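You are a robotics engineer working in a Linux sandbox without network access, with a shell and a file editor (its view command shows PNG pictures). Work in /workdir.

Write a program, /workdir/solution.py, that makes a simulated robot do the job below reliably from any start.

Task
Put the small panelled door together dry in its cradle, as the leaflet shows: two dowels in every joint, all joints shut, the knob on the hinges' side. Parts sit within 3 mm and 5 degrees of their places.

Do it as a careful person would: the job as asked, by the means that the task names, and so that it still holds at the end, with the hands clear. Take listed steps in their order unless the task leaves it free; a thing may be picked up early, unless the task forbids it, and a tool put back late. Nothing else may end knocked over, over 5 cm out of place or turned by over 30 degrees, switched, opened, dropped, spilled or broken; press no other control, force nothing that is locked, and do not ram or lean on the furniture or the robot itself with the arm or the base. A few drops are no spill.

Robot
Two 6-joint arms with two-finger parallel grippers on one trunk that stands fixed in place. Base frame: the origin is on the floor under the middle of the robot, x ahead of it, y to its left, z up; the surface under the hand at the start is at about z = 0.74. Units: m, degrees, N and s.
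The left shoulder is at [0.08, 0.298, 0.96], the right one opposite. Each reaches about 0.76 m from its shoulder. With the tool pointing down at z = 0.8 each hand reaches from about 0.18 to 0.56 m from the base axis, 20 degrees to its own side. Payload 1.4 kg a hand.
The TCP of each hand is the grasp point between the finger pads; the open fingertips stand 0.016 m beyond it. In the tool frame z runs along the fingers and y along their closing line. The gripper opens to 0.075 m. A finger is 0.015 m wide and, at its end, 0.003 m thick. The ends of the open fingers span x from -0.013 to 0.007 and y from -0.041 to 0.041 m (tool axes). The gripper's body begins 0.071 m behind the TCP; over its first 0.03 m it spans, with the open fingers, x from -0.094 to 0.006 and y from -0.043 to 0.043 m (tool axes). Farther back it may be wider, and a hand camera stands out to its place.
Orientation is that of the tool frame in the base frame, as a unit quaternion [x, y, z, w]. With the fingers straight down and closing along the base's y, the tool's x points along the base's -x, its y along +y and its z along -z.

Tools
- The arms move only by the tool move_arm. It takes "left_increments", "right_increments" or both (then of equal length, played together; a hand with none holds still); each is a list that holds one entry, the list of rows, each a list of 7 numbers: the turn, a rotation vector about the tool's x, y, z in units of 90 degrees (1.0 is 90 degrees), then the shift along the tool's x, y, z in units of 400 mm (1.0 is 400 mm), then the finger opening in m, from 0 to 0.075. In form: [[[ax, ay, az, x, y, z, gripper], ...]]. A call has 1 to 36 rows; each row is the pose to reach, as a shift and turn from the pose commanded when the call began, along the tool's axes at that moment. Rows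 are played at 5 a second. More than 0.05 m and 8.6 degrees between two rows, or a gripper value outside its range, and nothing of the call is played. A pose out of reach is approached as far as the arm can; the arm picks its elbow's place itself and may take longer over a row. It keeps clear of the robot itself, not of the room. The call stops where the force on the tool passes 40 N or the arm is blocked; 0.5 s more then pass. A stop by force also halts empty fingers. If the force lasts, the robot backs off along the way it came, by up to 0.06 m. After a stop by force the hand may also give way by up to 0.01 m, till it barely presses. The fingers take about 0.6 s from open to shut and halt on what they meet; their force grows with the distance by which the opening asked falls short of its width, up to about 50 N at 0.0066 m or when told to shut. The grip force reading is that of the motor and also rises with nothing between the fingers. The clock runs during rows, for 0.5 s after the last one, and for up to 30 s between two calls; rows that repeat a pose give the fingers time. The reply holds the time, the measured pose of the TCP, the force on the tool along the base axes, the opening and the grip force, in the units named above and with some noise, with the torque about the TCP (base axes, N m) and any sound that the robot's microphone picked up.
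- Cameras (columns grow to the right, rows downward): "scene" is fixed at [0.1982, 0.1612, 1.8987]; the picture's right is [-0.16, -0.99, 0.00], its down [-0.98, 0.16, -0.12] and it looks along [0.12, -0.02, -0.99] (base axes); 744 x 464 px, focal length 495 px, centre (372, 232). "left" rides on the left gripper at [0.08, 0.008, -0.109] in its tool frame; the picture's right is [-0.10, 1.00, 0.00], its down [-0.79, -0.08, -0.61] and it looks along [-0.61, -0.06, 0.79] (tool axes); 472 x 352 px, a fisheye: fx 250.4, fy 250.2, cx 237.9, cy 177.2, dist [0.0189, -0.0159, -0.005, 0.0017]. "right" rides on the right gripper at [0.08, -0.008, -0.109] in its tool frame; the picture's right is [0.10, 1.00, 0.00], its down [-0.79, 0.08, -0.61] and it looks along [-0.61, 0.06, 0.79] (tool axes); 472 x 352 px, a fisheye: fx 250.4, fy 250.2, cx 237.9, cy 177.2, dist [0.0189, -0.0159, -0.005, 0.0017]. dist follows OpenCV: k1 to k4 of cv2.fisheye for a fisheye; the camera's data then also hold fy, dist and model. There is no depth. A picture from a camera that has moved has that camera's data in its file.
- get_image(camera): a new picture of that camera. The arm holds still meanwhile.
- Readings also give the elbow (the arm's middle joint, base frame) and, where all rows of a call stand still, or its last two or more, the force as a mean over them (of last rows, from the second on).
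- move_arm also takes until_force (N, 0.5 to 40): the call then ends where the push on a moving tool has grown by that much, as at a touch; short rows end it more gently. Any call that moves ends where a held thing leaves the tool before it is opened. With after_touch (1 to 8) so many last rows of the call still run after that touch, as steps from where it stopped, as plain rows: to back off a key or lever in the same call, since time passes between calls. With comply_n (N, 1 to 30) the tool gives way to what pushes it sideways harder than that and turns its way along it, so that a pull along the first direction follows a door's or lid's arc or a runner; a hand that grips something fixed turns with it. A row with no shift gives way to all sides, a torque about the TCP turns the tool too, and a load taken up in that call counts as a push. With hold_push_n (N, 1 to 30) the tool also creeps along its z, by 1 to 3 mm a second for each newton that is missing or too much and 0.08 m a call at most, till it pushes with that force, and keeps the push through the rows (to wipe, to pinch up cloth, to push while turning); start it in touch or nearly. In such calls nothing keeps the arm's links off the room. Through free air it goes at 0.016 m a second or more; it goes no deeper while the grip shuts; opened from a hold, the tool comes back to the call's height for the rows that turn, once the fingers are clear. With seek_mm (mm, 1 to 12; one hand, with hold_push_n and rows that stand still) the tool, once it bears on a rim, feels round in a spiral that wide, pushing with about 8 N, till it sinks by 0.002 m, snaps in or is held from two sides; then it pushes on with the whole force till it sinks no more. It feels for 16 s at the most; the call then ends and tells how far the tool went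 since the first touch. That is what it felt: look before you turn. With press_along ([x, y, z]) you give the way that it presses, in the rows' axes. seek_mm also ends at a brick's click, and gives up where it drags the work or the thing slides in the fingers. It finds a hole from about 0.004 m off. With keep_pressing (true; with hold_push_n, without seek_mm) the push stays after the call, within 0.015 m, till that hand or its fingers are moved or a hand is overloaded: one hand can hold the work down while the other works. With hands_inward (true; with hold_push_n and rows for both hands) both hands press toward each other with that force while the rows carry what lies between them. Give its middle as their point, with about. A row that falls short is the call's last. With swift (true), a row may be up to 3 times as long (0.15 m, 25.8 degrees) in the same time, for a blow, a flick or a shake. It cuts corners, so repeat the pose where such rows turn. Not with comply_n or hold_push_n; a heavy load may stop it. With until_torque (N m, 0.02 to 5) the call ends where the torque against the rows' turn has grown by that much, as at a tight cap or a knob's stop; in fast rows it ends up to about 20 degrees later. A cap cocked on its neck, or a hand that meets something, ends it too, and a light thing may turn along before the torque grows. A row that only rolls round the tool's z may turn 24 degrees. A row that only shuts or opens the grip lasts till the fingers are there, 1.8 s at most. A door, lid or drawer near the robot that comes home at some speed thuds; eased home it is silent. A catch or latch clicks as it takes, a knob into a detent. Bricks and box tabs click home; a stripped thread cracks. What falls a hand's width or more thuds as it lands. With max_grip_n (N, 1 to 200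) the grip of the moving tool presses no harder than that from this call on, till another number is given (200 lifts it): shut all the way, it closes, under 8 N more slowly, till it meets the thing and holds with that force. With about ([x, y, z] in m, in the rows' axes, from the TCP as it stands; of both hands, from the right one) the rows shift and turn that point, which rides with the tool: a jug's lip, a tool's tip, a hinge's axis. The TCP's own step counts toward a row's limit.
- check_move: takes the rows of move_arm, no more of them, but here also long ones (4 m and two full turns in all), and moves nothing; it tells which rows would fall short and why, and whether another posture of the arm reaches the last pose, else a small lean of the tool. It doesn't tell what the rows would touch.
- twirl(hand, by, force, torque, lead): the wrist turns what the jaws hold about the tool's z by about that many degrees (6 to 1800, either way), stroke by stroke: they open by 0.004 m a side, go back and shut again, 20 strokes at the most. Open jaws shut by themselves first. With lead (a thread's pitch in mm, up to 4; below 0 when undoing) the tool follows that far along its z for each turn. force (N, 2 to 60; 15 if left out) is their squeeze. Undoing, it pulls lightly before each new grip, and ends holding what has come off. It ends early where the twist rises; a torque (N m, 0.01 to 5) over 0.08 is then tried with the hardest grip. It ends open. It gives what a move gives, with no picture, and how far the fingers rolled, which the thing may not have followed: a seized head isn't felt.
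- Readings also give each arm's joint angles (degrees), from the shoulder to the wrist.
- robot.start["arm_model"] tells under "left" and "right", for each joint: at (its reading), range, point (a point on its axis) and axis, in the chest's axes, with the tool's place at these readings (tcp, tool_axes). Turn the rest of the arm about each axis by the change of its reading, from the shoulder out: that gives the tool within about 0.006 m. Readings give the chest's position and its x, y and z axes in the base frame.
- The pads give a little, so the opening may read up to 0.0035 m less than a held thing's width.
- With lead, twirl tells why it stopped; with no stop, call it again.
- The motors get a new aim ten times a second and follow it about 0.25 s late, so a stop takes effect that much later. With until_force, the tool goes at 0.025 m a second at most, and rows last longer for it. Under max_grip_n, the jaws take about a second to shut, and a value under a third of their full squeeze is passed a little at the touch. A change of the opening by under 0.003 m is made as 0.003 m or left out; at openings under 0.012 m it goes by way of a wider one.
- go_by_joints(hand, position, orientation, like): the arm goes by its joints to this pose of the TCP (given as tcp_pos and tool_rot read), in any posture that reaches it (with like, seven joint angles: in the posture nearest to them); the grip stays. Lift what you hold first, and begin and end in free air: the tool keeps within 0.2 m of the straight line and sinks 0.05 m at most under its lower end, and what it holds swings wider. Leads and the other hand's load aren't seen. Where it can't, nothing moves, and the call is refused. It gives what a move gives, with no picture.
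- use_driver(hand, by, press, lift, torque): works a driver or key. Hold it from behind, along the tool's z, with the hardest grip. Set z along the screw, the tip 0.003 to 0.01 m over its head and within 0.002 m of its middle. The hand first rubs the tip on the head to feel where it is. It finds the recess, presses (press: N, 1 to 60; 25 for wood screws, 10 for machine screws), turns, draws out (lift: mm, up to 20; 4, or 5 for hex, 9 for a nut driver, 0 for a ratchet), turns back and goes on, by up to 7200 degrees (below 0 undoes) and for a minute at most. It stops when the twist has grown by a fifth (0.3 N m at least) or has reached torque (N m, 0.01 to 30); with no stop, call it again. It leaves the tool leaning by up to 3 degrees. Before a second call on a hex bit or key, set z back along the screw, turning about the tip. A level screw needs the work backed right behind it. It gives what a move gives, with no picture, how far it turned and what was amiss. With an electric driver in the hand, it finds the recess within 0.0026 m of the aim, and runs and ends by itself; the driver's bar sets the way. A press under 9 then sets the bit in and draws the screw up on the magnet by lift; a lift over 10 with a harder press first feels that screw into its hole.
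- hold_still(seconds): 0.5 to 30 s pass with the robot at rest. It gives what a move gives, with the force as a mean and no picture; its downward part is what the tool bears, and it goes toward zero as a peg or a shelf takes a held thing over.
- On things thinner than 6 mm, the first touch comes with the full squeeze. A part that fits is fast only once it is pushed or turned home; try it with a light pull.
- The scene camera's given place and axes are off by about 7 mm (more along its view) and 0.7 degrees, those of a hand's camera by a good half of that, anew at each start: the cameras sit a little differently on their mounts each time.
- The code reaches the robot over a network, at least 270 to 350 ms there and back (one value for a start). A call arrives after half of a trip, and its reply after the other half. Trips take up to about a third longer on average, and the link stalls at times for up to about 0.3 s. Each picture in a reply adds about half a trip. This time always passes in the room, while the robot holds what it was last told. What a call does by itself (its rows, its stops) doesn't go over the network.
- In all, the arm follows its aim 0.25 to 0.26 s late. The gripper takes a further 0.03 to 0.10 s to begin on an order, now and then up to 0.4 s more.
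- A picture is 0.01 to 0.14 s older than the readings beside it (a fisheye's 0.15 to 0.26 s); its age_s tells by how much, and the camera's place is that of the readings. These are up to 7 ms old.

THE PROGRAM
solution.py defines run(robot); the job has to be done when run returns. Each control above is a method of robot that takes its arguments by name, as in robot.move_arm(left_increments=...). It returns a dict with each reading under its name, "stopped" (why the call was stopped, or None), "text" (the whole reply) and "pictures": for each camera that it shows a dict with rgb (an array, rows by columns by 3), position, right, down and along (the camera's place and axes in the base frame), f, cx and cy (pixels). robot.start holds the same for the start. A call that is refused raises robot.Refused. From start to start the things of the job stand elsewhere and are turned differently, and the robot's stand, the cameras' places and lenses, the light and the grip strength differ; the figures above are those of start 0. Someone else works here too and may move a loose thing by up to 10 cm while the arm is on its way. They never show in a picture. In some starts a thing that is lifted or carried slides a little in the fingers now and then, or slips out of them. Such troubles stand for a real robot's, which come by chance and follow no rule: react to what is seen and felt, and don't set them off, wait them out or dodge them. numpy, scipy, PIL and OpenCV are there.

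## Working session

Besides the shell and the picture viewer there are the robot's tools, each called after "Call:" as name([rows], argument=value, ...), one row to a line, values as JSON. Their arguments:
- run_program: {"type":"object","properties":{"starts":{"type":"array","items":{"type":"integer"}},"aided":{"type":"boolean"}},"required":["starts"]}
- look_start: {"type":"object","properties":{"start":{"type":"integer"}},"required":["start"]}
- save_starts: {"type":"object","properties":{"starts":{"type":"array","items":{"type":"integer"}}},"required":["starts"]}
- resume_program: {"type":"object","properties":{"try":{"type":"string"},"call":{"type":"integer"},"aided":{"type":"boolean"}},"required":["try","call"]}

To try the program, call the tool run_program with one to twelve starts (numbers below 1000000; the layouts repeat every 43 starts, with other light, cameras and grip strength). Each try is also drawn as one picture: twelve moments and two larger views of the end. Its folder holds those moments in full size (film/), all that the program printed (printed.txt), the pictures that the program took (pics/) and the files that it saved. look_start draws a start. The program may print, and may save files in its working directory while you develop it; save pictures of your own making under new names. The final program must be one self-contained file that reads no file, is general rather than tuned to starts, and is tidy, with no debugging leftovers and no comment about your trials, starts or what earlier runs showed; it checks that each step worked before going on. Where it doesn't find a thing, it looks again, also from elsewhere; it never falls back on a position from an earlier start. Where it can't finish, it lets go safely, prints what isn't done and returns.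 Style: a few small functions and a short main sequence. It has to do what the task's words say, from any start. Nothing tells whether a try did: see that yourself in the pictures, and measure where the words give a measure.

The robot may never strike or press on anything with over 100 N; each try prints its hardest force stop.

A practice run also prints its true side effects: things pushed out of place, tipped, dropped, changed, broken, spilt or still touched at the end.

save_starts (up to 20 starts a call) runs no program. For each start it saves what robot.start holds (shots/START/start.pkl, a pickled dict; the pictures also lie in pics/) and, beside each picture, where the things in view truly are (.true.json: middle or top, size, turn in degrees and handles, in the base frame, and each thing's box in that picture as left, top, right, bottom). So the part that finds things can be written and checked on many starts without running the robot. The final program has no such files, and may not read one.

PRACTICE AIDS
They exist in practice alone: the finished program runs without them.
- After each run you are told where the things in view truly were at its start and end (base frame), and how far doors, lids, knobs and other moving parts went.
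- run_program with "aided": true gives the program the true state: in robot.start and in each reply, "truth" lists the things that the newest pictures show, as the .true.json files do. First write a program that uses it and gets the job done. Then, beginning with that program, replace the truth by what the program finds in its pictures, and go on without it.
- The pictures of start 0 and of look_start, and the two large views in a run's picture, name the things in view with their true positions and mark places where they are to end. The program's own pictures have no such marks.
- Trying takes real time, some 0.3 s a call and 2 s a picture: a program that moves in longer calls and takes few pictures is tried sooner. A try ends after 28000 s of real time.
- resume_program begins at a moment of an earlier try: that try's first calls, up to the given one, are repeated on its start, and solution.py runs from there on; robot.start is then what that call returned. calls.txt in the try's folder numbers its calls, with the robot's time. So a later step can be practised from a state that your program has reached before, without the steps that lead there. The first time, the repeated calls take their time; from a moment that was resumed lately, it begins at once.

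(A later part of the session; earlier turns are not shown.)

```bash
cd /workdir && cat src/g_work.py
```

```text
# ---------------------------------------------------------------- the work

SWAYS = {'dowel': (0, 0, 5), 'rail': (2.5, 0, 0), 'stile': (2, 0, 0)}
# Where else a panel is tried when it does not go in: x and y in mm, and a turn in degrees.
PANEL_DOUBTS = [(0, 0, 0), (0, 0, 0), (-1.3, 0, 0), (1.3, 0, 0), (0, -1.5, 0), (0, 1.5, 0), (0, 0, 1), (0, 0, -1)]


def sways(move):
    """The turns by which a part is rocked while it is pushed in."""
    return np.outer((0.6, 1, 0.6, -0.6, -1, -0.6) * 2, SWAYS[move.goal.family]) * DEG


class Job:
    """The two hands, the door as far as it is built, and the things that are still loose."""

    def __init__(self, robot):
        self.hands, self.busy = [Hand(robot, side) for side in ('left', 'right')], None
        self.door, self.loose, self.surveys, self.stale = list(CRADLE), [], 0, False
        self.steps = [LOWER_DOWELS, RAILS, PANELS, UPPER_DOWELS, [in_door('knob stile', 0, 177.5)]]

    @property
    def things(self):
        left = self.hands[0]
        return [*self.door, *self.loose, Thing('trunk', left.base @ inv(left.foot))]

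    def missing(self):
        """For each step that is not done, the places that are still empty."""
        steps = [[goal for goal in step if all(length(goal.at - t.at) > 8 * MM for t in self.door)] for step in self.steps]
        return [step for step in steps if step]

    # ------------------------------------------------------------ moving and looking

    def ceiling(self):
        """The height at which the hands pass over the loose things."""
        return 25 * MM + max(t.points()[:, 2].max() for t in [CRADLE[1], *self.loose] if t.kind != 'leaflet')

    def go(self, hand, T, height=None, opening=None):
        """Brings a hand to a pose over the tops of things, once the other is out of the way."""
        if self.busy not in (None, hand):
            self.park()
        self.busy = hand
        opening = hand.opening if opening is None else opening
        up, across, down = route(hand, T, Surroundings(self.things), height or self.ceiling(), opening)
        hand.travel(up, 0.025)
        hand.opening = opening
        hand.travel(across)
        hand.travel(down, 0.025)

    def park(self):
        if self.busy:
            self.go(self.busy, self.busy.tool_at(self.busy.parked()), HEADROOM)
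            self.busy = None

    def watch_from(self, hand, T, opening):
        """Brings a hand to rest at a pose, or as far above it as things demand."""
        around = Surroundings(self.things)
        while min(around.gap(hand.gripper(hand.tool_at(q := hand.near(T)), opening)), around.arm_gap(hand, q)) < 20 * MM:
            T = shifted(T, 15 * MM * UP)
        self.go(hand, T, HEADROOM, opening)
        hand.play_rows([hand.aim])

    def scene(self, view, hand):
        """All things, with what the hand holds."""
        return self.things + hand.body(view.gripper.T)[1:] * bool(hand.load)

    def picture(self, hand):
        """A picture from where a hand is; it is noted if two in a row show that a loose thing has gone."""
        for _ in range(2):
            view = hand.picture()
            if self.stale or not any(view.misses(thing, self.scene(view, hand)) for thing in self.loose):
                return view
            log('  GONE', REC.count, [(t.kind, t.at / MM) for t in self.loose if view.misses(t, self.scene(view, hand))]); snap('gone', view, self.loose)  # DEV
            hand.play_rows([hand.aim])
        self.stale = True
        return view

    def door_picture(self, hand):
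        """A picture that is placed by the door's edges, and what leads from true poses to those the arm reckons."""
        for needed in (0.55, 0.55, 0.35):
            view = self.picture(hand)
            reckoned = view.T
            fit = locate(view, self.door, self.scene(view, hand), spread(3, 3, 3, 0.5, 0.5, 0.5), (8, 6, 4, 3, 2, 1.5))
            log('  locate', offset(reckoned @ inv(hand.camera), view.gripper.T) / UNIT, round(fit.support, 2), fit.samples)  # DEV
            if fit.support > needed:
                return view, reckoned @ inv(view.T)
            snap('lost', view, self.door)  # DEV
            hand.play_rows([hand.aim])
        raise Trouble('the door does not show as it should')

    def survey(self):
        """Each hand looks round the bench and so learns where it stands; then the loose things are noted."""
        views, random = [], np.random.default_rng(self.surveys)
        self.park()
        for hand in self.hands:
            hand.go_by_joints(hand.parked())
        for hand in self.hands:
            if views and not self.surveys:
                hand.stands_beside(self.hands[0])
            own = []
            for k, (target, angles) in enumerate(LOOKOUTS[hand.side]):
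                elsewhere = random.uniform(-1, 1, 5) * (40, 40, 15, 5, 5) * bool(self.surveys)
                with suppress(NoWay):
                    T = lookout(hand, target + elsewhere[:2], angles + elsewhere[2:])
                    self.watch_from(hand, T, 0.075 if k in (0, 3, 7) else 0.02)
                    own.append(hand.picture())
                    hand.learn(own[-1], self.door)
            hand.review(own, self.door)
            log(hand.side, len(own), len(hand.sightings), hand.base[:3, 3] / MM, hand.model[6:12] / DEG)  # DEV
            views += own
        for view in views: snap('survey', view, [])  # DEV
        self.loose = take_stock(views, self.door, self.loose)
        self.surveys, self.stale = self.surveys + 1, False
        compare(self)  # DEV

    # ------------------------------------------------------------ taking things

    def sight_thing(self, move):
        """Looks at a thing from just above it; returns the tool pose, as the arm reckons it, at which to grip."""
        hand, thing, others = move.hand, move.thing, [t for t in self.things if t is not move.thing]
        around, leaning = Surroundings(others), 5 if 0.12 < abs(thing.T[2, 2]) < 0.992 else 0.3
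        opening = max(move.grip.width + move.grip.slack + np.array([22, 16, 10]) * MM, key=lambda opening: (
            min(around.gripper_gap(hand, move.start, opening, -1), 5 * MM), opening))
        rise = thing.points()[:, 2].max() + 18 * MM - hand.lowest(move.start)
        self.go(hand, shifted(move.start, rise * UP), opening=opening)
        for needed in (0.6, 0.25):
            view = self.picture(hand)
            fit = align([thing], [view], others, spread(4, 4, 0.7, leaning, leaning, 4), pose(p=thing.at), (9, 6, 4, 3, 2, 1.5))
            snap('hover', view, [Thing(thing.kind, fit.move @ thing.T)]); log('  hover', offset(thing.T, fit.move @ thing.T) / UNIT, round(fit.support, 2), fit.samples)  # DEV
            if not self.stale and (fit.support > needed or fit.samples < 15):
                thing.T = fit.move @ thing.T
                self.check_grooves(thing, view)
                return fit.move @ move.start
            hand.play_rows([hand.aim])
        raise Trouble(f'things round the {thing.kind} are not where they were')

    def check_grooves(self, thing, view):
        """Makes sure from close by that a rail is the one it was taken for, and is turned as it seemed."""
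        if any(thing.shades):
            kind, T = thing.kind, thing.T
            note_grooves(thing, [view], self.things)
            name_rails([t for t in self.loose if t.family == 'rail'], self.door)
            log('  shades', thing.kind, thing.shades * 100)  # DEV
            if thing.kind != kind or thing.T is not T:
                raise Trouble('the grooves of a rail are not where they seemed')

    def pick(self, move):
        hand, thing, start = move.hand, move.thing, self.sight_thing(move)
        opening = hand.opening
        hand.lower(start)
        hand.set_opening(0)
        log('  shut', round(hand.gap / MM, 1), offset(start, hand.tool) / UNIT)  # DEV
        if not -3.5 * MM < hand.gap - move.grip.width < 2 * MM:
            hand.set_opening(opening)
            raise Trouble(f'the fingers missed the {thing.kind}')
        self.loose.remove(thing)
        view = hand.picture()
        hand.load = Thing(thing.kind, inv(start) @ thing.T @ move.grip.tipping)
        hand.load.T[:3, 3] = (inv(hand.tool) @ start @ hand.load.T)[:3, 3] * (1, 0, 1) + hand.load.at * (0, 1, 0)
        self.check_load(hand, view, spread(1, 0.5, 0.5, 0.5, 0.5, 0.5), np.inf)

    def check_load(self, hand, view, sigma, margin):
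        """Notes how the thing sits in the fingers. It is taken to have slid if that fits the view better by a margin."""
        held, pivot = hand.body(view.gripper.T)[1], levelled(view.gripper.T)
        fit = align([held], [view], self.things, sigma, pivot, (3, 2, 1.5))
        log('  load', untwist(inv(pivot) @ fit.move @ pivot) / UNIT, round(fit.support, 2), fit.samples)  # DEV
        if fit.support + margin < 1:
            slide = search(view, view.open_edges(held, self.things), pivot, np.diag(spread(0.7, 0, 6, 0, 2.5, 0))[::2])
            slid = align([held], [view], self.things, spread(0.5, 0.5, 5, 0.4, 1.5, 0.4), pivot, move=slide)
            if slid.support > fit.support + margin: log('  SLID', untwist(inv(pivot) @ slid.move @ pivot) / UNIT, round(slid.support, 2))  # DEV
            fit = slid if slid.support > fit.support + margin else fit
        hand.load.T = inv(view.gripper.T) @ fit.move @ held.T
        snap('load', view, hand.body(view.gripper.T)[1:])  # DEV
        return fit.support

    def note_turn(self, hand, view):
        """Finds how far the thing has turned between the fingers."""
        pads, tried = view.gripper.T @ pose(p=(0, 0, 10 * MM)), []
        for turn in range(-60, 61, 10):
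            held = Thing(hand.load.kind, turned(view.gripper.T @ hand.load.T, pads[:3, 3], pads[:3, 1] * turn * DEG))
            fit = align([held], [view], self.things, spread(2, 0.5, 2, 0.4, 4, 0.4), pads, (6, 4, 3, 2, 1.5))
            tried.append((fit.support * (fit.samples > 15), inv(view.gripper.T) @ fit.move @ held.T))
        log('  TURNED', [round(s, 2) for s, _ in tried])  # DEV
        hand.load.T = max(tried, key=lambda pair: pair[0])[1]

    def inspect(self, hand, T):
        """Stops beside a pose where bare table shows behind the load's tip, and looks whether the load has slid."""
        around, T = Surroundings(self.things), shifted(T, max(0, self.ceiling() - hand.lowest(T)) * UP)

        def clutter(T):
            tip, eye = carry(T, hand.tip), carry(T, hand.camera[:3, 3])
            behind = tip + (tip - eye) * tip[2] / (eye - tip)[2]
            return (min(map(around.gap, hand.body(T))) < 12 * MM,
                    sum(around.hides(behind + np.array([x, y, 1]) * MM, tip) for x in (-12, 12) for y in (-25, 0, 25)))

        self.go(hand, min((shifted(T, (x * MM, y * MM, 0)) for x in (-70, -95, -120, 0) for y in (0, -40, 40)), key=clutter))
        view = self.picture(hand)
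        if self.check_load(hand, view, spread(0.5, 0.5, 0.8, 0.4, 1, 0.4), 0.02) < 0.45:
            self.note_turn(hand, view)
            raise Trouble(f'the {hand.load.kind} has turned in the fingers')

    # ------------------------------------------------------------ putting things in

    def seated(self, move):
        """The tool pose next to the planned one at which its load lies on the goal."""
        poses = move.goal.T @ SYMMETRIES[move.goal.kind] @ inv(move.hand.load.T)
        return poses[np.argmax((poses[:, :3, :3] * move.end[:3, :3]).sum((1, 2)))]

    def sight_goal(self, move, mouth):
        """The tool pose, as the arm reckons it, at which its load would be home, by what shows round a point."""
        hand = move.hand
        view, reckoning = self.door_picture(hand)
        self.check_load(hand, view, spread(0.3, 0.3, 0.3, 0.2, 0.2, 0.2), 0.12)
        sigma = spread(1.5, 1.5, 0.1, 0.1, 0.1, 0.3)
        seat = align(self.door[1:], [view], self.scene(view, hand), sigma, pose(p=mouth), radius=0.05)
        snap('goal', view, self.door + self.scene(view, hand)[-1:])  # DEV
        log('  seat', (carry(seat.move, mouth) - mouth) / MM, round(seat.support, 2), seat.samples)  # DEV
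        return reckoning @ seat.move @ self.seated(move)

    def line_up(self, move, tip, entry):
        """Brings a point of the load to just above where it goes in; returns the tool pose for the load's home.

        The entry leads from that pose to the one at which the load begins to go in.
        """
        hand = move.hand
        for visit in (self.inspect, self.go):
            home = self.seated(move)
            hand.tip = carry(inv(home), tip)
            visit(hand, shifted(entry @ home, 25 * MM * UP))
        for heights in ((19, 14, 10, 7), (5, 3.5, 2)):
            home = self.sight_goal(move, carry(entry, tip))
            hand.tip = carry(inv(self.seated(move)), tip)
            hand.steer(entry @ home, heights)
        return home

    def start_in(self, move):
        """Sets the load on where it goes in, until a light push sinks it; returns the tool pose for its home."""
        hand, way = move.hand, WAY_IN[move.goal.family]
        for doubt in (0, 0, -1.5, 1.5, -3, 3):
            doubt = doubt * MM * np.cross(move.end[:3, 1], UP)
            home = shifted(self.line_up(move, move.goal.foot(), pose(p=way * UP + doubt)), doubt)
            hand.steer(shifted(home, way * UP), (0.5, -1.5, -4))
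            if any(hand.press(home, force, sways(move) if force > 7 else ()) < way - sunk * MM
                   for force, sunk in ((7, 6), (13, 3), (16, 3), (19, 3))):
                return home
            hand.press(home, 0)
        raise Trouble(f'the {move.goal.kind} does not go in')

    def push_home(self, move, home):
        """Pushes ever harder, rocking the load, until it sinks no more."""
        hand, left = move.hand, move.hand.above(home)
        for force in (12, 16, 19, 22, 25, 28, 28, 28)[move.goal.kind == 'dowel':]:
            was, left = left, hand.press(home, force, sways(move))
            if force > 12 and left < 1.5 * MM and was - left < MM:
                break
        for force in (8, 0):
            hand.press(home, force)

    @staticmethod
    def panel_pose(move, depth, doubt=(0, 0, 0)):
        """Leads from a panel's home to where the lower corner that the camera sees is so many mm in; gives that corner.

        The panel goes in rolled and leaning, this corner first, and is righted farther down.
        """
        side, askew = np.sign(move.end[1, 0]), np.interp(depth, (14, 30), (1, 0))
        corner = move.goal.foot() + (0, side * 43 * MM, 0)
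        x, y, yaw = askew * np.add(doubt, (-0.7, np.interp(depth, (2, 7), (-2.2, 0.3)), 0))
        tilted = turned(np.eye(4), corner, np.array([-4.5 * side * askew, -3 * askew, side * yaw]) * DEG)
        return shifted(tilted, np.array([x, side * y, -depth]) * MM + WAY_IN['panel'] * UP), corner

    def feed_panel(self, move, home, depths, doubt=(0, 0, 0)):
        """Feeds a panel down its grooves through depths in mm, as far as the grip allows. Did it keep up?"""
        for depth in sorted({min(depth, 121 - move.grip.short / MM) for depth in depths}):
            stage = self.panel_pose(move, depth, doubt)[0] @ home
            move.hand.steer(stage, [0])
            log('  feed', depth, (carry(move.hand.tool, move.hand.tip) - carry(stage, move.hand.tip)) / MM, offset(stage, move.hand.tool)[3:] / DEG)  # DEV
            if move.hand.above(stage) > (5 + depth / 20) * MM:
                return False
        return True

    def start_panel(self, move):
        """Brings a panel well into its grooves; returns the tool pose for its home."""
        for doubt in PANEL_DOUBTS:
            entry, corner = self.panel_pose(move, 0, doubt)
            home = self.line_up(move, corner, entry)
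            if self.feed_panel(move, home, (*range(0, 15, 2), 21, 30, 45, 65, 85, 102), doubt):
                return home
            depths = np.arange(WAY_IN['panel'] - move.hand.above(home), -25 * MM, -8 * MM) / MM
            move.hand.glide([self.panel_pose(move, depth, doubt)[0] @ home for depth in depths], 4 * MM)
        raise Trouble('the panel does not go in')

    def let_go(self, move):
        """Opens the fingers as far as there is room."""
        hand, around = move.hand, Surroundings(self.things)
        hand.load, hand.tip = None, np.zeros(3)
        openings = np.maximum(move.grip.width + np.array([18, 12, 6]) * MM, 13 * MM)
        hand.set_opening(max(openings, key=lambda o: (min(around.gap(hand.gripper(opening=o), -1), 3 * MM), o)))

    def drive_home(self, move, home):
        """Brings a part that has gone in all the way home and lets it go."""
        try:
            self.feed_panel(move, home, (109, 115, 121)) if move.goal.kind == 'panel' else self.push_home(move, home)
        finally:
            self.let_go(move)
            self.door.append(move.goal)

    def set_down(self, move):
        hand, home = move.hand, self.seated(move)
        hand.tip = carry(inv(home), move.goal.foot())
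        self.go(hand, shifted(home, 30 * MM * UP))
        hand.steer(home, (22, 14, 8, 4, 1, -2, -4))
        rest = Thing(move.goal.kind, shifted(move.goal.T, (carry(hand.tool, hand.tip) - move.goal.foot()) * (1, 1, 0)))
        log('  set down', offset(home, hand.tool) / UNIT)  # DEV
        self.let_go(move)
        self.loose.append(rest)

    def carry_out(self, move):
        """Makes a move; what does not get there is put back."""
        log(describe(move, sum(self.steps, [])))  # DEV
        try:
            self.pick(move)
            if not any(move.goal in step for step in self.steps):
                self.inspect(move.hand, shifted(move.end, 30 * MM * UP))
                return self.set_down(move)
            self.drive_home(move, self.start_panel(move) if move.goal.kind == 'panel' else self.start_in(move))
        except Trouble:
            log('  trouble in a move:', sys.exc_info()[1])  # DEV
            move.hand.relax()
            if move.hand.load:
                self.set_down(Planner(self.hands, self.things).aside(move))
            raise

    # ------------------------------------------------------------ the steps

    def build(self, goals):
        """Fills the empty places of one step."""
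        for _ in range(2 * len(goals) + 8):
            if self.stale:
                self.survey()
            self.carry_out(next_move(self.hands, self.things, self.loose, goals))
            checkpoint(self)  # DEV
            if not (goals := [goal for goal in goals if goal not in self.door]):
                return
        raise Trouble(f'no {goals[0].family} gets to its place')

    def check_door(self):
        """Looks at the door from the side. Parts that stand proud are pushed home, those that are gone struck off."""
        for _ in range(4):
            hand, views = min(self.hands, key=lambda hand: abs(hand.base[1, 3])), []
            top = max(part.points()[:, 2].max() for part in self.door)
            for y in (-70 * MM, 70 * MM):
                self.watch_from(hand, pose(pointing(0, 15 * DEG), (-45 * MM, y, top + 45 * MM)), 0.075)
                views.append(self.door_picture(hand)[0])
            seen = {part: seen_in_door(part, views, self.things) for part in self.door[2:]}
            for view in views: snap('door', view, self.door)  # DEV
            self.door = CRADLE + [part for part in seen if seen[part]]
            if len(self.door) < len(seen) + 2:
                raise Trouble('a part has come out of the door')
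            proud = [part for part in seen
                     if (seen[part].points() - part.points())[:, 2].max() > (4 if part.kind == 'panel' else 2) * MM]
            if not proud:
                return
            for part in proud:
                self.press_again(part, seen[part])
        raise Trouble(f'the {proud[0].kind} does not go home')

    def press_again(self, goal, part):
        """Takes hold of a part that stands proud, a slanting stile near its high end, and pushes it home."""
        grips, high = GRIPS[part.family], np.clip(5 * part.T[2, 1], -0.1, 0.1)
        if part.family == 'stile' and abs(high) > 0.05:
            grips = [replace(grip, T=shifted(grip.T, (0, high - grip.T[1, 3], 0))) for grip in grips]
        self.door.remove(goal)
        self.loose.append(part)
        try:
            move = Planner(self.hands, self.things).in_place(part, grips, goal)
            if move.hand is None:
                raise NoWay(f'no hand gets at the {part.kind}')
            log('AGAIN', describe(move, [goal]))  # DEV
            self.pick(move)
        except Trouble:
            self.loose.remove(part)
            self.door.append(goal)
            raise
        home = self.seated(move)
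        move.hand.tip = carry(inv(home), goal.foot() + (0, high * (part.family == 'stile'), 0))
        self.drive_home(move, shifted(home, (move.hand.tool - home)[:3, 3] * (1, 1, 0)))


def work(job, patience=10):
    """Goes through the leaflet's steps; after a trouble it looks round anew and goes on."""
    for troubles in range(patience + 1):
        try:
            if troubles or not job.surveys:
                job.survey()
                checkpoint(job)  # DEV
            while True:
                if len(job.door) > len(CRADLE):
                    job.check_door()
                if not job.missing():
                    return
                job.build(job.missing()[0])
        except Trouble as trouble:
            log('TROUBLE', trouble, '@', REC.count)  # DEV
            print(f'Trouble: {trouble}.')
            if any(hand.load for hand in job.hands):
                return
            for hand in job.hands:
                hand.relax()
```

```bash
cd /workdir && cat src/b_see.py src/d_survey.py
```

```text
# ---------------------------------------------------------------- pictures

class View:
    """A picture with its camera's pose T, and the gripper that shows in it."""

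    def __init__(self, picture, T, gripper):
        self.rgb, self.T, self.gripper = np.asarray(picture['rgb']), T, gripper
        self.focal = np.array([picture['f'], picture['fy']])
        self.centre = np.array([picture['cx'], picture['cy']])
        self.fisheye = picture['dist']

    @property
    def eye(self):
        return self.T[:3, 3]

    def move(self, T):
        """Gives the camera another pose; its gripper goes with it."""
        self.gripper.T = T @ inv(self.T) @ self.gripper.T
        self.T = T

    @cached_property
    def tones(self):
        """Brightness and red minus blue, in linear light."""
        light = cv2.GaussianBlur((self.rgb.astype(np.float32) / 255 + 0.02) ** 2, (0, 0), 0.6)
        return np.dstack([light.mean(-1), 1.3 * (light[..., 0] - light[..., 2])])

    @cached_property
    def warmth(self):
        """Near zero on the blue table, a third on grey things and over a half on wood."""
        colour = cv2.GaussianBlur(self.rgb.astype(np.float32), (0, 0), 0.7) + 6
        warmth = np.log(colour[..., 0] / colour[..., 2])
        return warmth - min(np.percentile(warmth, 8), -0.2)

    def strange_wood(self, known):
        """One where wood shows on the table that belongs to no known thing."""
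        table = np.zeros(self.warmth.shape, np.uint8)
        cv2.fillPoly(table, [self.project(rectangle(-251, 411, -601, 598, 0, 20)[:, :3]).astype(np.int32)], 1)
        for thing in known:
            outline = cv2.convexHull(self.project(thing.points()).round().astype(np.int32))
            cv2.fillPoly(table, [outline], 0)
            cv2.polylines(table, [outline], True, 0, 3)
        return table * (self.warmth > 0.5)

    def misses(self, thing, things):
        """Does bare table show where a thing should?"""
        points = (0.7 * thing.points() + 0.3 * thing.at)[::1 + len(thing.shape.points) // 60]
        seen = self.clear(points, [t for t in things if t is not thing])
        blue = cv2.erode((self.warmth < 0.15).astype(np.uint8), np.ones((7, 7)))
        return seen.mean() > 0.4 and sample(blue, self.project(points[seen])).mean() > 0.5

    def slopes(self, leeway):
        """Eight pictures, one under the other: how surely an edge of each direction lies within so many pixels."""
        du, dv = np.gradient(self.tones, axis=(1, 0))
        slopes = np.dstack([length(du * np.cos(a) + dv * np.sin(a)) for a in np.arange(8) * np.pi / 8])
        steepest = slopes.max(-1, keepdims=True) + 1e-9
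        slopes = np.clip(8 * steepest / self.tones[..., :1] ** 0.75 - 0.4, 0, 1) * (slopes / steepest) ** 6
        slopes = cv2.dilate(slopes.astype(np.float32), np.ones((2 * leeway - 1,) * 2))
        slopes = cv2.GaussianBlur(slopes, (0, 0), leeway / 2)
        return np.vstack(np.moveaxis(105 + 150 * slopes - 105 * slopes.mean(-1, keepdims=True), -1, 0)).round().astype(np.uint8)

    def match(self, uv, run, slopes):
        """How well edges run by these pixels in these directions."""
        layer = np.round(np.arctan2(run[..., 0], -run[..., 1]) / np.pi * 8) % 8
        return (sample(slopes, uv + layer[..., None] * (0, len(self.rgb))) / 150 - 0.7) * self.shows(uv)

    def project(self, points, T=None):
        T = self.T if T is None else T
        local = (points - T[..., None, :3, 3]) @ T[..., :3, :3]
        off_axis = np.maximum(np.hypot(local[..., 0], local[..., 1]), 1e-9)
        angle = np.minimum(np.arctan2(off_axis, local[..., 2]), 1.5)
        radius = angle * np.polyval([*self.fisheye[::-1], 1], angle ** 2)
        return local[..., :2] * (radius / off_axis)[..., None] * self.focal + self.centre

    def shows(self, uv):
        inside = np.all((uv > 4) & (uv < np.array(self.rgb.shape[1::-1]) - 5), axis=-1)
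        return inside & (length(uv - self.centre) < 255)

    def clear(self, points, things):
        """Which points the view shows, past these things and its own gripper."""
        clear = self.shows(self.project(points))
        solids = np.concatenate([self.gripper.shape.seen @ inv(self.gripper.T)] + [t.solids() for t in things])
        points = points[clear]
        points = points + (self.eye - points) * (2.5 * MM / length(self.eye - points))[:, None]
        clear[clear] = ~hidden(self.eye, points, solids, 0.8 * MM)
        return clear

    def open_edges(self, thing, others):
        """The thing's edge samples that this view can see."""
        edges = thing.edges(self.eye)
        if thing.kind == 'gripper':
            return edges
        return edges[self.clear(edges[:, :3], [t for t in others if t is not thing])]

    def find_edges(self, points, directions, reach):
        """Per edge sample: pixels that it moves across per metre, pixels to the edge found, and its strength."""
        uv = self.project(points)
        rates = np.stack([self.project(points + 1e-4 * axis) - uv for axis in np.eye(3)], -1) / 1e-4
        along = (rates @ directions[..., None])[..., 0]
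        along /= length(along)[:, None] + 1e-9
        across, steps = along[:, ::-1] * [1, -1], np.arange(-reach - 1, reach + 1.01, 0.5)
        strip = uv[:, None] + steps[:, None] * across[:, None]
        profile = sum(sample(self.tones, strip + k * along[:, None], cv2.INTER_CUBIC) for k in (-1, 0, 1)) / 3
        slope = 4 * length(profile[:, 2:] - profile[:, :-2]) / profile[..., 0].mean(1)[:, None].clip(1e-3) ** 0.75
        before, here, after, steps = slope[:, :-2], slope[:, 1:-1], slope[:, 2:], steps[2:-2]
        peaks = here * ((here >= before) & (here > after))
        best = np.arange(len(uv)), (np.minimum(peaks, 1 + 0.2 * peaks) * np.exp(-1.5 * (steps / reach) ** 2)).argmax(1)
        fine = (before - after)[best] / np.minimum((before - 2 * here + after)[best], -1e-6)
        return (across[:, None] @ rates)[:, 0], steps[best[1]] + 0.25 * fine.clip(-1, 1), peaks[best]


def sample(image, uv, how=cv2.INTER_LINEAR):
    if not uv.size:
        return np.zeros(uv.shape[:-1] + image.shape[2:])
    rows = np.resize(uv.astype(np.float32), (uv.size // 1024 + 1, 512, 2))
    found = cv2.remap(image, rows, None, how, borderMode=cv2.BORDER_REPLICATE)
    return found.reshape(-1, *image.shape[2:])[:uv.size // 2].reshape(uv.shape[:-1] + image.shape[2:])


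@dataclass
class Fit:
    move: np.ndarray
    information: np.ndarray
    support: float
    samples: int


def spread(*sigmas):
    """Standard deviations of a pose, from three in mm and three in degrees."""
    return np.maximum(np.array(sigmas, float), 1e-3) * ([MM] * 3 + [DEG] * 3)


def align(group, views, others, sigma, pivot=None, reaches=(4, 3, 2, 1.5), radius=np.inf, move=np.eye(4)):
    """Finds how a group of things must move for its edges to fit the views: by about sigma, in the pivot's axes.

    Only the edges within a radius of the pivot count. They are first sought where the given move takes them.
    """
    pivot = group[0].T if pivot is None else pivot
    seen = [(view, np.vstack([view.open_edges(thing, others) for thing in group])) for view in views]
    seen = [(view, edges[near]) for view, edges in seen if (near := length(edges[:, :3] - pivot[:3, 3]) < radius).any()]
    x = untwist(inv(pivot) @ move @ pivot)
    if not seen:
        return Fit(move, np.zeros((6, 6)), 0.0, 0)
    for reach in reaches:
        found = []
        for view, edges in seen:
            points = carry(move, edges[:, :3])
            rates, gap, strength = view.find_edges(points, edges[:, 3:] @ move[:3, :3].T, reach)
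            turning = np.cross(points - carry(pivot, x[:3]), rates)
            found.append(np.c_[rates @ pivot[:3, :3], turning @ pivot[:3, :3], gap, strength])
        found = np.vstack(found)
        J, gap, trust = found[:, :6], found[:, 6], np.clip(2 * found[:, 7] - 0.4, 0, 1)
        step = np.zeros(6)
        for width in (0.8, 0.5, 0.3, 0.25):
            weight = 4 * trust / (1 + ((gap - J @ step) / (width * reach)) ** 2) ** 2
            information = J.T @ (weight[:, None] * J)
            step = np.linalg.solve(information + np.diag(sigma ** -2.0), J.T @ (weight * gap) - x / sigma ** 2)
        x += step
        move = pivot @ twist(x) @ inv(pivot)
    return Fit(move, information, np.mean(trust * (abs(gap - J @ step) < 0.6)), len(gap))


def locate(view, landmarks, others, sigma, reaches=(4, 3, 2, 1.5)):
    """Corrects a view's pose by the edges of things whose places are known."""
    fit = align(landmarks, [view], others, sigma, view.T, reaches)
    view.move(inv(fit.move) @ view.T)
    return fit


CRADLE = [Thing('cradle', np.eye(4)), Thing('hinge stile', pose(p=(0, 0, 22.5 * MM)))]


def search(view, edges, pivot, doubt):
    """The move that lays edges best on a picture's, among random mixtures of the rows of doubt in the pivot's axes."""
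    edges = edges[::1 + len(edges) // 300]
    run = view.project(edges[:, :3] + 1e-4 * edges[:, 3:]) - view.project(edges[:, :3])
    random, mixtures = np.random.default_rng(0), np.zeros((1, len(doubt)))
    for count, scale, leeway in ((1500, 1.3, 5), (500, 0.35, 4), (350, 0.2, 2), (250, 0.1, 1)):
        mixtures = np.resize(mixtures, (count * len(doubt), len(doubt)))
        mixtures[30:] += scale * random.normal(size=mixtures[30:].shape)
        moves = pivot @ twists(mixtures @ doubt) @ inv(pivot)
        slopes = view.slopes(leeway)
        score = np.concatenate([view.match(view.project(carry(part, edges[:, :3])), run, slopes).mean(1)
                                for part in np.array_split(moves, 3 * len(doubt))])
        order = np.argsort(0.003 * (mixtures ** 2).sum(1) - score)[:30]
        mixtures = mixtures[order]
    return moves[order[0]]


def camera_pose(picture):
    axes = np.array([picture['right'], picture['down'], picture['along']]).T
    return pose(Rotation.from_matrix(axes).as_matrix(), picture['position'])

# ---------------------------------------------------------------- the survey

HEADROOM = 0.165
# Where each hand looks from: a point on the bench, and the tool's yaw, pitch and roll in degrees.
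LOOKOUTS = {
    'left': [((0, 0), (-25, -10, 0)), ((0, -60), (-90, -5, 0)), ((0, 30), (-85, -15, 25)), ((-90, 60), (-50, -15, -12)),
             ((0, 20), (70, -25, 0)), ((60, 200), (0, 5, 10)), ((150, 120), (-35, 20, 0)),
             ((-60, 300), (-70, -15, -10)), ((-100, 330), (10, -25, 0)), ((120, 430), (20, 20, 0)),
             ((100, 300), (85, -10, -30)), ((-80, 470), (75, 0, 0)), ((60, 480), (60, 15, 0))],
    'right': [((0, -160), (20, -10, 0)), ((0, -60), (90, -5, 0)), ((20, -60), (85, -20, -25)),
              ((-90, -150), (45, -15, 12)), ((0, -330), (80, -20, -20)), ((150, -120), (35, 20, 0)),
              ((80, -280), (0, 5, -10)), ((-80, -380), (-15, -25, 0)), ((80, -480), (-25, 15, 0)),
              ((30, -330), (-80, -20, 20)), ((-100, -470), (-75, 0, 0)), ((30, -500), (-55, 10, 0))],
}


def lookout(hand, target, angles):
    """A pose that aims the camera at a point of the bench from above all things, or as near to that as the arm gets."""
    R, height = pointing(*angles * DEG), HEADROOM + 15 * MM
    sight = R @ (-0.5, 0, 0.866)
    eye = np.array([*target, 0]) * MM + sight * (height + 0.12) / sight[2]
    place = eye - R @ hand.mount[:3, 3]
    place[2] = max(place[2], height - (gripper_shape(75).points @ R[2]).min())
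    outward = (place - hand.base[:3, 3]) * (1, 1, 0)
    for back in sorted(np.arange(-0.2, 0.4, 0.01), key=abs):
        T = pose(R, place - back * outward / length(outward))
        if room(q := hand.joints_for(T)) > 4 * DEG and length(forward(q)[:2, 3]) > 0.15:
            return T
    raise NoWay(f'the {hand.side} arm does not reach its lookout')
```

```bash
cd /workdir && cat src/e_find.py; cat exp/dev.py exp/all.py exp/r.py; cat t11.py t19.py; cat L build.sh
```

```text
# ---------------------------------------------------------------- finding things

class Space:
    """The cells above the table through which the views don't see its blue, and that no known thing fills."""
    CELL, CORNER, SIZE = 2.5 * MM, np.array([-252.5, -602.5, 5]) * MM, (230, 481, 24)

    def __init__(self, views, known):
        self.views, self.known, self.cells = views, [], np.indices(self.SIZE, np.int16).reshape(3, -1).T
        votes, self.slopes = np.zeros(len(self.cells), np.uint8), lru_cache(None)(View.slopes)
        for view in views:
            votes += self.look_up(view, view.warmth < 0.15)
            self.cells, votes = self.cells[votes < 2], votes[votes < 2]
        for thing in known:
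            self.add(thing)

    def at_cells(self, measure):
        """A measure of points, taken at each cell."""
        parts = np.array_split(self.cells, 1 + len(self.cells) // 40000)
        return np.concatenate([measure(part * self.CELL + self.CORNER) for part in parts])

    def look_up(self, view, mask):
        """What a mask over a view holds at each cell."""
        mask = mask.astype(np.uint8)
        return self.at_cells(lambda points: sample(mask, uv := view.project(points), cv2.INTER_NEAREST) * view.shows(uv))

    def add(self, thing):
        self.known.append(thing)
        self.cells = self.cells[self.at_cells(lambda points: distance(thing.solids(), points) > MM)]

    def guesses(self, kind, rests, least):
        """Of poses with these rotations and heights, those that strange wood fills best and surrounds least."""
        shape, wood = SHAPES[kind], np.zeros(self.SIZE, np.float32)
        votes = sum(self.look_up(view, view.strange_wood(self.known)) for view in self.views)
        wood[tuple(self.cells.T)] = 1 if kind == 'leaflet' else np.minimum(0.2 + votes / 10, 1)
        probes = np.random.default_rng(0).uniform(shape.points.min(0) - 0.01, shape.points.max(0) + 0.01, (20000, 3))
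        depth = distance(shape.solids, probes)
        core, halo = probes[(depth < -2 * MM) & (depth > -0.01)], probes[(depth > 4 * MM) & (depth < 9 * MM)]
        rows, small = [], kind == 'dowel'
        for k, (R, z) in enumerate(rests):
            cells = self.cells[self.cells[:, 2] == round(((z if small else 0.012) - self.CORNER[2]) / self.CELL)]
            cells = (cells if small else cells[~(cells[:, :2] % 2).any(1)]) * (1, 1, 0)
            shares = []
            for points in (core, halo):
                points = points @ R.T + (z - self.CORNER[2]) * UP
                points = points[(points[:, 2] > -2 * MM) & (points[:, 2] < (0.055 if small else 0.018))][:40]
                indices = (np.ravel_multi_index((cells + step).T, self.SIZE, 'clip') for step in np.round(points / self.CELL).astype(int))
                shares.append(sum(wood.flat[index] for index in indices) / len(points))
            fill, places = shares[0] - 0.6 * shares[1], cells * self.CELL + (*self.CORNER[:2], z)
            rows.append(np.c_[fill, np.full(len(cells), k), places][fill > least])
        rows = np.vstack(rows)
        rows = rows[np.argsort(-rows[:, 0])[:60000 if small else 2000]]
        poses = np.array([pose(R) for R, _ in rests])[rows[:, 1].astype(int)]
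        poses[:, :3, 3] = rows[:, 2:]
        best = np.flatnonzero(self.borne(poses) | (not small))[:9000]
        match = np.concatenate([self.rate(kind, part, 1 if small else 3) for part in np.array_split(poses[best], 4)])
        return poses[best][np.argsort(-least * rows[best, 0] - match)]

    def borne(self, poses):
        """Which of these dowels don't stand upright in the air or in a solid thing."""
        feet, borne = poses[:, :3, 3] - 20 * MM * UP, abs(poses[:, 2, 2]) < np.cos(7 * DEG)
        for thing in self.known:
            gap = distance(thing.solids(), feet + 2.5 * MM * UP)
            borne |= (distance(thing.solids(), feet - 2.5 * MM * UP) < 0) & ((gap > 0) | (thing.kind == 'rack'))
        return borne | (feet[:, 2] < 2.5 * MM)

    def rate(self, kind, poses, leeway):
        """How well the upper edges of a shape match the views at each of many poses."""
        edges, small = SHAPES[kind].edges[SHAPES[kind].edges[:, 2] > -12 * MM], kind == 'dowel'
        edges = edges[::1 + len(edges) // 50]
        total, count = 0, 2
        for view in self.views:
            turned = facing(kind, poses, view.eye)
            uv = view.project(carry(turned, edges[:, :3]))
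            run = view.project(carry(turned, edges[:, :3] + 1e-4 * edges[:, 3:])) - uv
            match, weight = view.match(uv, run, self.slopes(view, leeway)).mean(1), view.shows(uv).mean(1)
            if small:
                tops = carry(turned, [(0, 0, 17 * MM)])[:, 0]
                weight = view.clear(tops, self.known) * np.minimum(1, (0.3 / length(view.eye - tops)) ** 2)
                match *= weight * (sample(view.warmth, view.project(tops)) > 0.6)
            total, count = total + match, count + weight
        return total / count

    def best_fit(self, kind, T):
        """A thing fitted to the views from this pose and from the likeliest ones near it, with its support."""
        freedom = spread(3, 3, 3, 8, 8, 8) if kind == 'dowel' else spread(5, 5, 0, 0, 0, 8 if kind.endswith('rail') else 2)
        best, random = (0, Thing(kind, T)), np.random.default_rng(0)
        for _ in range(4):
            thing = Thing(kind, T)
            for reaches in ((4, 3, 3), (3, 2, 1.5)):
                fit = refine(thing, self.views, self.known, freedom, reaches)
            best = max(best, (fit.support * (fit.samples > 80), thing), key=lambda pair: pair[0])
            if not 0.25 < best[0] < 0.68 or not self.plausible(best[1]):
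                break
            centre = pose(p=best[1].at)
            near = centre @ twists(0.7 * freedom * random.normal(size=(400, 6))) @ inv(centre) @ best[1].T
            T = near[np.argmax(self.rate(kind, near, 1))]
        return best

    def find(self, kind, rests, total, wood=0.3, support=0.45):
        """Looks for things of a kind until so many are known; returns the new ones."""
        found, missing = [], total - sum(thing.kind.endswith(kind) for thing in self.known)
        poses = self.guesses(kind, rests, wood) if missing > 0 else []
        for _ in range(missing + 6):
            if len(found) == missing or not len(poses):
                break
            score, thing = self.best_fit(kind, poses[0])
            good = score > support and self.plausible(thing)
            log('   ', kind, thing.at / MM, 'tilt %.0f' % (np.arccos(abs(thing.T[2, 2]).clip(0, 1)) / DEG), round(score, 2), 0, self.rate(kind, thing.T[None], 1)[0], good)  # DEV
            if good:
                found.append(thing)
                self.add(thing)
                poses = poses[distance(thing.solids(), poses[:, :3, 3]) > 4.5 * MM]
            else:
                poses = poses[length(poses[:, :3, 3] - poses[0, :3, 3]) > 7 * MM]
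        return found

    def plausible(self, thing):
        body = 0.8 * thing.points() + 0.2 * thing.at
        depth = min(np.percentile(distance(t.solids(), body), 50 if t.kind == 'rack' else 10) for t in self.known)
        return min(depth, body[:, 2].min() + MM) > 0 and (thing.kind != 'dowel' or self.borne(thing.T[None]) & (self.rate('dowel', thing.T[None], 1) > 0.16))


def refine(thing, views, others, sigma, reaches=(4, 3, 2, 1.5)):
    """Moves a thing to where the views show it, by about sigma in the bench's axes."""
    fit = align([thing], views, others, sigma, pose(p=thing.at), reaches)
    thing.T = fit.move @ thing.T
    return fit


def resting(kind, yaws, R=np.eye(3)):
    """Rotations and heights of a shape that rests on the table."""
    return [(rz(yaw * DEG) @ R, -(SHAPES[kind].points @ R[2]).min()) for yaw in yaws]


HALF_TURN = pose(rz(np.pi))
UPRIGHT_DOWELS = [(np.eye(3), z * MM) for z in (20, 26, 30, 42)]
FALLEN_DOWELS = resting('dowel', range(0, 180, 15), ry(90 * DEG)) + [
    (rz(yaw * DEG) @ ry(tilt * DEG), z * MM) for tilt, heights in ((70, (12, 20, 28)), (50, (15, 22, 30)), (25, (20, 28)))
    for z in heights for yaw in range(0, 360, 20)]
FALLEN_RAILS = resting('rail', range(0, 180, 6), ry(90 * DEG)) + resting('rail', range(0, 180, 6), rx(90 * DEG))


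def groove_shade(rail, side, shift, views, others):
    """How much darker than beside it a rail is where it may have a groove, if that lies aside by a shift in mm."""
    spots = np.array([(shift, side * 22, z) for z in (-55, 55)] + [(shift, side * 25, z) for z in (-20, 10, 40)]) * MM
    normals = np.array([-UP, UP] + [(0, side, 0)] * 3) @ rail.T[:3, :3].T
    rows = [carry(rail.T, spots + (x * MM, 0, 0)) for x in (-7, 0, 7)]
    shade, count = 0, 1e-9
    for view in views:
        sight = view.eye - rows[1]
        weight = (normals * sight).sum(1).clip(0) ** 2 / length(sight) ** 6
        weight *= np.all([view.clear(row, [t for t in others if t is not rail]) for row in rows], axis=0)
        one, middle, other = (sample(view.tones, view.project(row))[:, 0] for row in rows)
        shade, count = shade + weight @ (1 - middle / np.minimum(one, other)).clip(-0.2), count + weight.sum()
    return shade / count


def note_grooves(rail, views, others):
    """Notes for both narrow sides of a rail the darkest groove that has been seen there."""
    shades = [max(groove_shade(rail, side, shift, views, others) for shift in (-2.5, 0, 2.5)) for side in (1, -1)]
    log('    grooves', np.array(shades))  # DEV
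    rail.shades = np.maximum(rail.shades, shades)


def name_rails(rails, door):
    """The rail whose sides are most alike is the middle one; the others are turned to have the groove along their y."""
    middle = max(rails, key=lambda rail: min(rail.shades) - max(rail.shades) / 2, default=None)
    for rail in rails:
        rail.kind = 'middle rail' if rail is middle and RAILS[1] not in door else 'end rail'
        if rail.kind == 'end rail' and rail.shades[1] > rail.shades[0]:
            rail.T, rail.shades = rail.T @ HALF_TURN, rail.shades[::-1]


def square_up(dowel):
    """Turns a dowel about its axis so that its y is level; one that about stands or lies is taken to do so."""
    axis = dowel.T[:3, 2] * np.copysign(1, dowel.T[2, 2])
    tilt = np.arccos(min(axis[2], 1))
    tilt = 0 if tilt < 7 * DEG else 90 * DEG if tilt > 83 * DEG else tilt
    lying = tilt == 90 * DEG and dowel.at[2] < 8 * MM
    dowel.T = pose(rz(np.arctan2(axis[1], axis[0])) @ ry(tilt), (*dowel.at[:2], 5 * MM if lying else dowel.at[2]))


def take_stock(views, door, earlier):
    """The loose things that the views show. Those known from earlier are first sought where they were."""
    space = Space(views, door)
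    for thing in earlier:
        support, found = space.best_fit(thing.kind, thing.T)
        thing = replace(thing, T=found.T)
        gone = sum(view.misses(thing, space.known) for view in views) > 1
        log('    earlier', thing.kind, thing.at / MM, round(support, 2), gone)  # DEV
        if support > 0.35 and not gone and space.plausible(thing):
            space.add(thing)
    space.find('leaflet', resting('leaflet', range(-20, 21, 2)), 1)
    space.find('rack', resting('rack', range(0, 180, 3)), 1)
    for stile in space.find('knob stile', resting('knob stile', range(0, 360, 2)), 1):
        knobs = [carry(stile.T, [(side * 27 * MM, y * MM, 0) for y in (-5, 0, 5)]) for side in (-1, 1)]
        seen = [sum((sample(view.warmth, view.project(knob)) > 0.15) | ~view.clear(knob, []) for view in views) for knob in knobs]
        log('    knob', seen)  # DEV
        if seen[1].sum() > seen[0].sum():
            stile.T = stile.T @ HALF_TURN
    space.find('stand', resting('stand', range(0, 180, 3)), 1)
    for stand, side in product([t for t in space.known if t.kind == 'stand'], (-1, 1)):
        panel = Thing('panel', stand.T @ pose(p=(0, side * 60 * MM, 52 * MM)))
        fit = refine(panel, views, space.known, spread(2, 2, 0.3, 1, 1, 1))
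        log('    panel', round(fit.support, 2), fit.samples)  # DEV
        if fit.support > 0.35 and all(length(panel.at - t.at) > 20 * MM for t in space.known):
            space.add(panel)
    space.find('rail', resting('rail', range(0, 180, 10)), 3)
    space.find('rail', FALLEN_RAILS, 3)
    for rests, wood, support in ((UPRIGHT_DOWELS, 0.05, 0.55), (FALLEN_DOWELS, 0.45, 0.33), (UPRIGHT_DOWELS, 0.3, 0.55)):
        space.find('dowel', rests, 12, wood, support)
    loose = space.known[len(door):]
    for thing in loose:
        if thing.family == 'rail':
            note_grooves(thing, views, space.known)
        elif thing.kind == 'dowel':
            square_up(thing)
    name_rails([thing for thing in loose if thing.family == 'rail'], door)
    return loose


def seen_in_door(part, views, things):
    """A part of the door as the views show it: as it should be if they hardly show it, None if it is gone."""
    seen, pivot = Thing(part.kind, part.T), pose(p=part.at)
    others = [seen if t is part else t for t in things]
    view = max(views, key=lambda view: len(view.open_edges(seen, others)))
    edges = view.open_edges(seen, others)
    if len(edges) < 12:
        return seen
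    rise, tilt = {'panel': (15, 0.2), 'stile': (10, 2)}.get(part.family, (5, 0.2))
    move = search(view, edges, pivot, np.diag(spread(0, 0, rise, tilt, 0, 0))[2:4])
    sigma = spread(0.5, 0.5, 10, tilt, 0.2, 0.3)
    fit = max((align([seen], views, others, sigma, pivot, move=move) for move in (np.eye(4), move)),
              key=lambda fit: fit.support - 0.1 * (abs(fit.move[2, 3]) > 2 * MM))
    seen.T = fit.move @ seen.T
    log('  seen', part.kind, part.at[1:] / MM, round(move[2, 3] / MM, 1), offset(part.T, seen.T) / UNIT, round(fit.support, 2), fit.samples)  # DEV
    return seen if fit.support > 0.2 else None


# ---------------------------------------------------------------- development harness
import pickle, time, sys, traceback, json, resource
LOG = open('log.txt', 'w')
UNIT = np.array([MM] * 3 + [DEG] * 3)
np.set_printoptions(precision=1, suppress=True, linewidth=200)
REC = None
LIMIT = 1250
def log(*a):
    print(*[str(x).replace('\n', '') if isinstance(x, np.ndarray) else x for x in a], file=LOG, flush=True)

class Recorder:
    def __init__(self, robot, first=0):
        global REC
        self.robot, self.count, self.truth, self.time = robot, first, None, 0
        self.start, self.Refused, REC = robot.start, robot.Refused, self
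    def __getattr__(self, name):
        def call(**kw):
            self.count += 1
            if self.count > LIMIT: raise RuntimeError('call limit')
            reply = getattr(self.robot, name)(**kw)
            self.truth, self.time = reply.get('truth', self.truth), reply.get('time', self.time)
            if 'truth' in reply and name == 'get_image': watch(reply['truth'])
            if reply.get('stopped') or 'ound' in reply.get('text', ''): log('   !!', self.count, reply['text'][:300].replace('\n', ' '))
            return reply
        return call

SEEN = []
NAMES = {'fluted dowel': 'dowel', 'twin-grooved rail': 'middle rail', 'plywood door panel': 'panel', 'slotted block': 'stand', 'dowel holder': 'rack'}
JOB = None
def watch(truth):
    for t in truth:
        kind, c = NAMES.get(t['name'], t['name']), np.array(t['centre'])
        if kind in SHAPES and not any(k == kind and length(c - p) < 0.003 for k, p in SEEN):
            tips = [(h.foot @ forward(h.q))[:3, 3] for h in JOB.hands if h.load] if JOB else []
            if not any(length(c - p) < 0.12 for p in tips):
                if JOB and JOB.surveys: log('  truth new', REC.count, kind, c * 1000, t['yaw'], t['tilt'])
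                SEEN.append((kind, c))
def compare(job):
    log('stock', [(t.kind[:3], *(t.at / MM).round().astype(int).tolist(), *([round(np.arccos(min(1, abs(t.T[2, 2]))) / DEG)] if abs(t.T[2, 2]) < .99 else [])) for t in job.loose], len(job.loose), 'dowels', sum(t.kind == 'dowel' for t in job.loose))

SNAPS = open('snaps.pkl', 'wb')
def snap(tag, view, things):
    ok, png = cv2.imencode('.png', view.rgb)
    pickle.dump(dict(tag=tag, call=REC.count, truth=REC.truth, things=[(t.kind, t.T.copy()) for t in things],
                     view=dict(rgb=png, T=view.T, focal=view.focal, centre=view.centre, fisheye=view.fisheye, gripper=(view.gripper.T, view.gripper.opening))), SNAPS)
    SNAPS.flush()

def checkpoint(job):
    th = lambda ts: [(t.kind, t.T, 0, t.shades) for t in ts]
    hands = [{k: v for k, v in h.__dict__.items() if k not in ('robot', 'reply', 'sightings', 'load')} | dict(sightings=list(h.sightings.items()), load=h.load and (h.load.kind, h.load.T)) for h in job.hands]
    more = {k: v for k, v in job.__dict__.items() if k not in ('hands', 'busy', 'door', 'loose', 'steps')}
    pickle.dump(dict(hands=hands, busy=job.busy and job.busy.side, door=th(job.door[2:]), loose=th(job.loose), more=more), open(f'state_{REC.count}.pkl', 'wb'))
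    log('== checkpoint', REC.count, 't=%.0f' % REC.time, 'rss', resource.getrusage(0).ru_maxrss // 1024, 'cpu %.0f' % time.process_time())

def restore(robot, run, call):
    S = pickle.load(open(f'/workdir/runs/{run}/state_{call}.pkl', 'rb'))
    job = Job(Recorder(robot, call))
    for h, d in zip(job.hands, S['hands']):
        h.__dict__.update(d); h.sightings = {(*v['q'], *v['torques'], *v['lag']) if isinstance(v, dict) else v: s for v, s in d.get('sightings', [])}; h.load = d['load'] and Thing(*d['load'])
        if h.side == S['busy']: job.busy = h
    job.door += [min(sum(job.steps, []), key=lambda g: length(g.at - T[:3, 3])) for _, T, *_ in S['door']]; job.loose = [Thing(*t) for t in S['loose']]
    job.surveys = 1; job.__dict__.update(S['more'])
    global JOB; JOB = job
    return job

def angles(T):
    z = T[:3, 2]; return 'yaw %.0f pitch %.0f' % (np.arctan2(-T[0, 1], T[1, 1]) / DEG, np.arctan2(-T[2, 0], -T[2, 2]) / DEG)
def describe(m, goals):
    return f'MOVE @{REC.count} {m.hand.side} {m.thing.kind} {m.thing.at / MM} {angles(m.start)} -> {"" if m.goal in goals else "table "}{m.goal.at / MM} {angles(m.end)} cost {m.cost:.1f}'

def guarded(f):
    def run(robot):
        try:
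            f(robot)
        except Exception:
            log(traceback.format_exc()); print(traceback.format_exc().splitlines()[-1])
    return run

@guarded
def run(robot):
    global JOB
    JOB = job = Job(Recorder(robot))
    work(job, 2)
    job.park()
    log('END', [[g.kind for g in s] for s in job.missing()]); print('missing', sum(map(len, job.missing())), 'surveys', job.surveys)

@guarded
def run(robot):
    job = restore(robot, RUN, CALL); job.stale = False
    work(job, 1)
    job.park()
    log('END', [[g.kind for g in s] for s in job.missing()]); print('missing', sum(map(len, job.missing())), 'surveys', job.surveys)
RUN, CALL = '036_start18', 613
# dry run of the planner and the routes on the true layouts
from t9 import *
import lib
def log(*a): pass
lib.log=log
def dry(st):
    bench=pose(p=(*B[st][:2,3],.74)); H=hands_for(st,bench); T=things_for(st,bench); t0=time.time()
    ks=[k for k in T if k.kind=='knob stile'][0]
    if (ks.T[0,0]>0)==(st in (3,5,11,12,14,30,37,39)): ks.T=ks.T@HALF_TURN
    ks.T[:3,3]+=ks.T[:3,0]*0.011
    for k in T:
        if k.kind=='dowel': square_up(k)
    job=Job.__new__(Job); job.hands=H; job.door=list(CRADLE); job.loose=[k for k in T if k.kind!='hinge stile']; job.busy=None
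    job.steps=[LOWER_DOWELS,RAILS,PANELS,UPPER_DOWELS,[in_door('knob stile',0,177.5)]]
    for h in H:
        h.q=h.aim=h.parked()
        def travel(w,step=0,h=h):
            if len(w): h.q=h.aim=w[-1]
        h.travel=travel
    out=[]
    for goals in map(list,job.steps):
        o=[]
        for n in range(14):
            goals=[g for g in goals if g not in job.door]
            if not goals: break
            while goals and sum(t.family==goals[0].family for t in job.loose)<len(goals): job.door.append(goals.pop(len(goals)//2))
            if not goals: break
            try:
                m=next_move(H,job.things,job.loose,goals); h=m.hand; tag='%s%s%.0f'%('' if m.goal in goals else '~'+m.thing.kind[0],h.side[0].upper(),m.cost)
                o.append(tag)
                if m.thing.kind in('panel','knob stile'): o[-1]+='(%s)'%desc(m)[6:].replace(' ','')
                h.gap=h.opening=0.03
                job.go(h,shifted(m.start,(m.thing.points()[:,2].max()+.018-h.lowest(m.start))*UP),opening=m.grip.width+m.grip.slack+.01)
                h.q=h.near(m.start); h.gap=m.grip.width; h.opening=0; job.loose.remove(m.thing); h.load=Thing(m.thing.kind,inv(m.start)@m.thing.T@m.grip.tipping)
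                home=job.seated(m); h.tip=carry(inv(home),m.goal.foot())
                job.go(h,shifted(home,(WAY_IN[m.goal.family]+.025)*UP))
                h.q=h.near(home); h.load=None; h.tip=np.zeros(3); h.gap=h.opening=m.grip.width+.008
                (job.door if m.goal in goals else job.loose).append(m.goal)
            except Trouble as e:
                o.append('!!'+str(e)+str([(t.at/MM).round().tolist() for t in job.loose if t.family==goals[0].family])+str([round(g.at[1]*1000) for g in goals])); job.door+=goals
                for h in H: h.load=None; h.tip=np.zeros(3); h.q=h.parked()
        out.append(' '.join(o))
    print('%2d %.2f %5.2f'%(st,*bench[:2,3]),' | '.join(out),'%.0fs'%(time.time()-t0),flush=True)
for st in map(int,sys.argv[1:]): dry(st)
from t9 import *
def setup(st):
    bench=pose(p=(*B[st][:2,3],.74)); H=hands_for(st,bench); T=things_for(st,bench)
    ks=[k for k in T if k.kind=='knob stile'][0]
    if (ks.T[0,0]>0)==(st in (3,5,11,12,14,30,37,39)): ks.T=ks.T@HALF_TURN
    ks.T[:3,3]+=ks.T[:3,0]*0.011
    return H,[k for k in T if k.kind!='hinge stile'],[*CRADLE,Thing('trunk',inv(bench))],bench
def gd(g): G=g.T; return 'y%d p%d z%d'%(np.arctan2(-G[0,1],G[1,1])/DEG,np.arcsin(G[2,0]*-1)/DEG,G[2,3]/MM)+' %d'%(G[1,3]/MM)
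def show(P,t,fn):
    for h in P.hands:
        c=sorted(((fn(h,t,g)[0]+g.cost,gd(g)) for g in GRIPS[t.family]))
        print('   ',h.side[0],[(round(float(a),1),b) for a,b in c if a<1e9][:9])
if __name__=='__main__':
  for st in (3,26,32):
    H,T,F,b=setup(st); pp=[k for k in T if k.kind=='panel']; P=Planner(H,F+RAILS+pp)
    for k in pp: print(st,'panel',carry(b,k.at),'yaw %.0f'%(np.arctan2(k.T[1,0],k.T[0,0])/DEG)); show(P,k,P.take)
    for k in PANELS: print(st,'goal',k.at); show(P,k,P.put)
#!/bin/sh
grep -v -e "^    ~" -e '^    [a-z]' -e '^      steer' -e '^  sight' -e '^  File' -e '~~' -e '^^^^' /workdir/runs/$1/log.txt | cut -c1-170
#!/bin/sh
cd /workdir; cat src/[a-w]_*.py exp/dev.py exp/$1.py > solution.py; python -m py_compile solution.py
```

```bash
cd /workdir && cp -r src old/src_c9a && ./build.sh all
```

```text
(no output)
```

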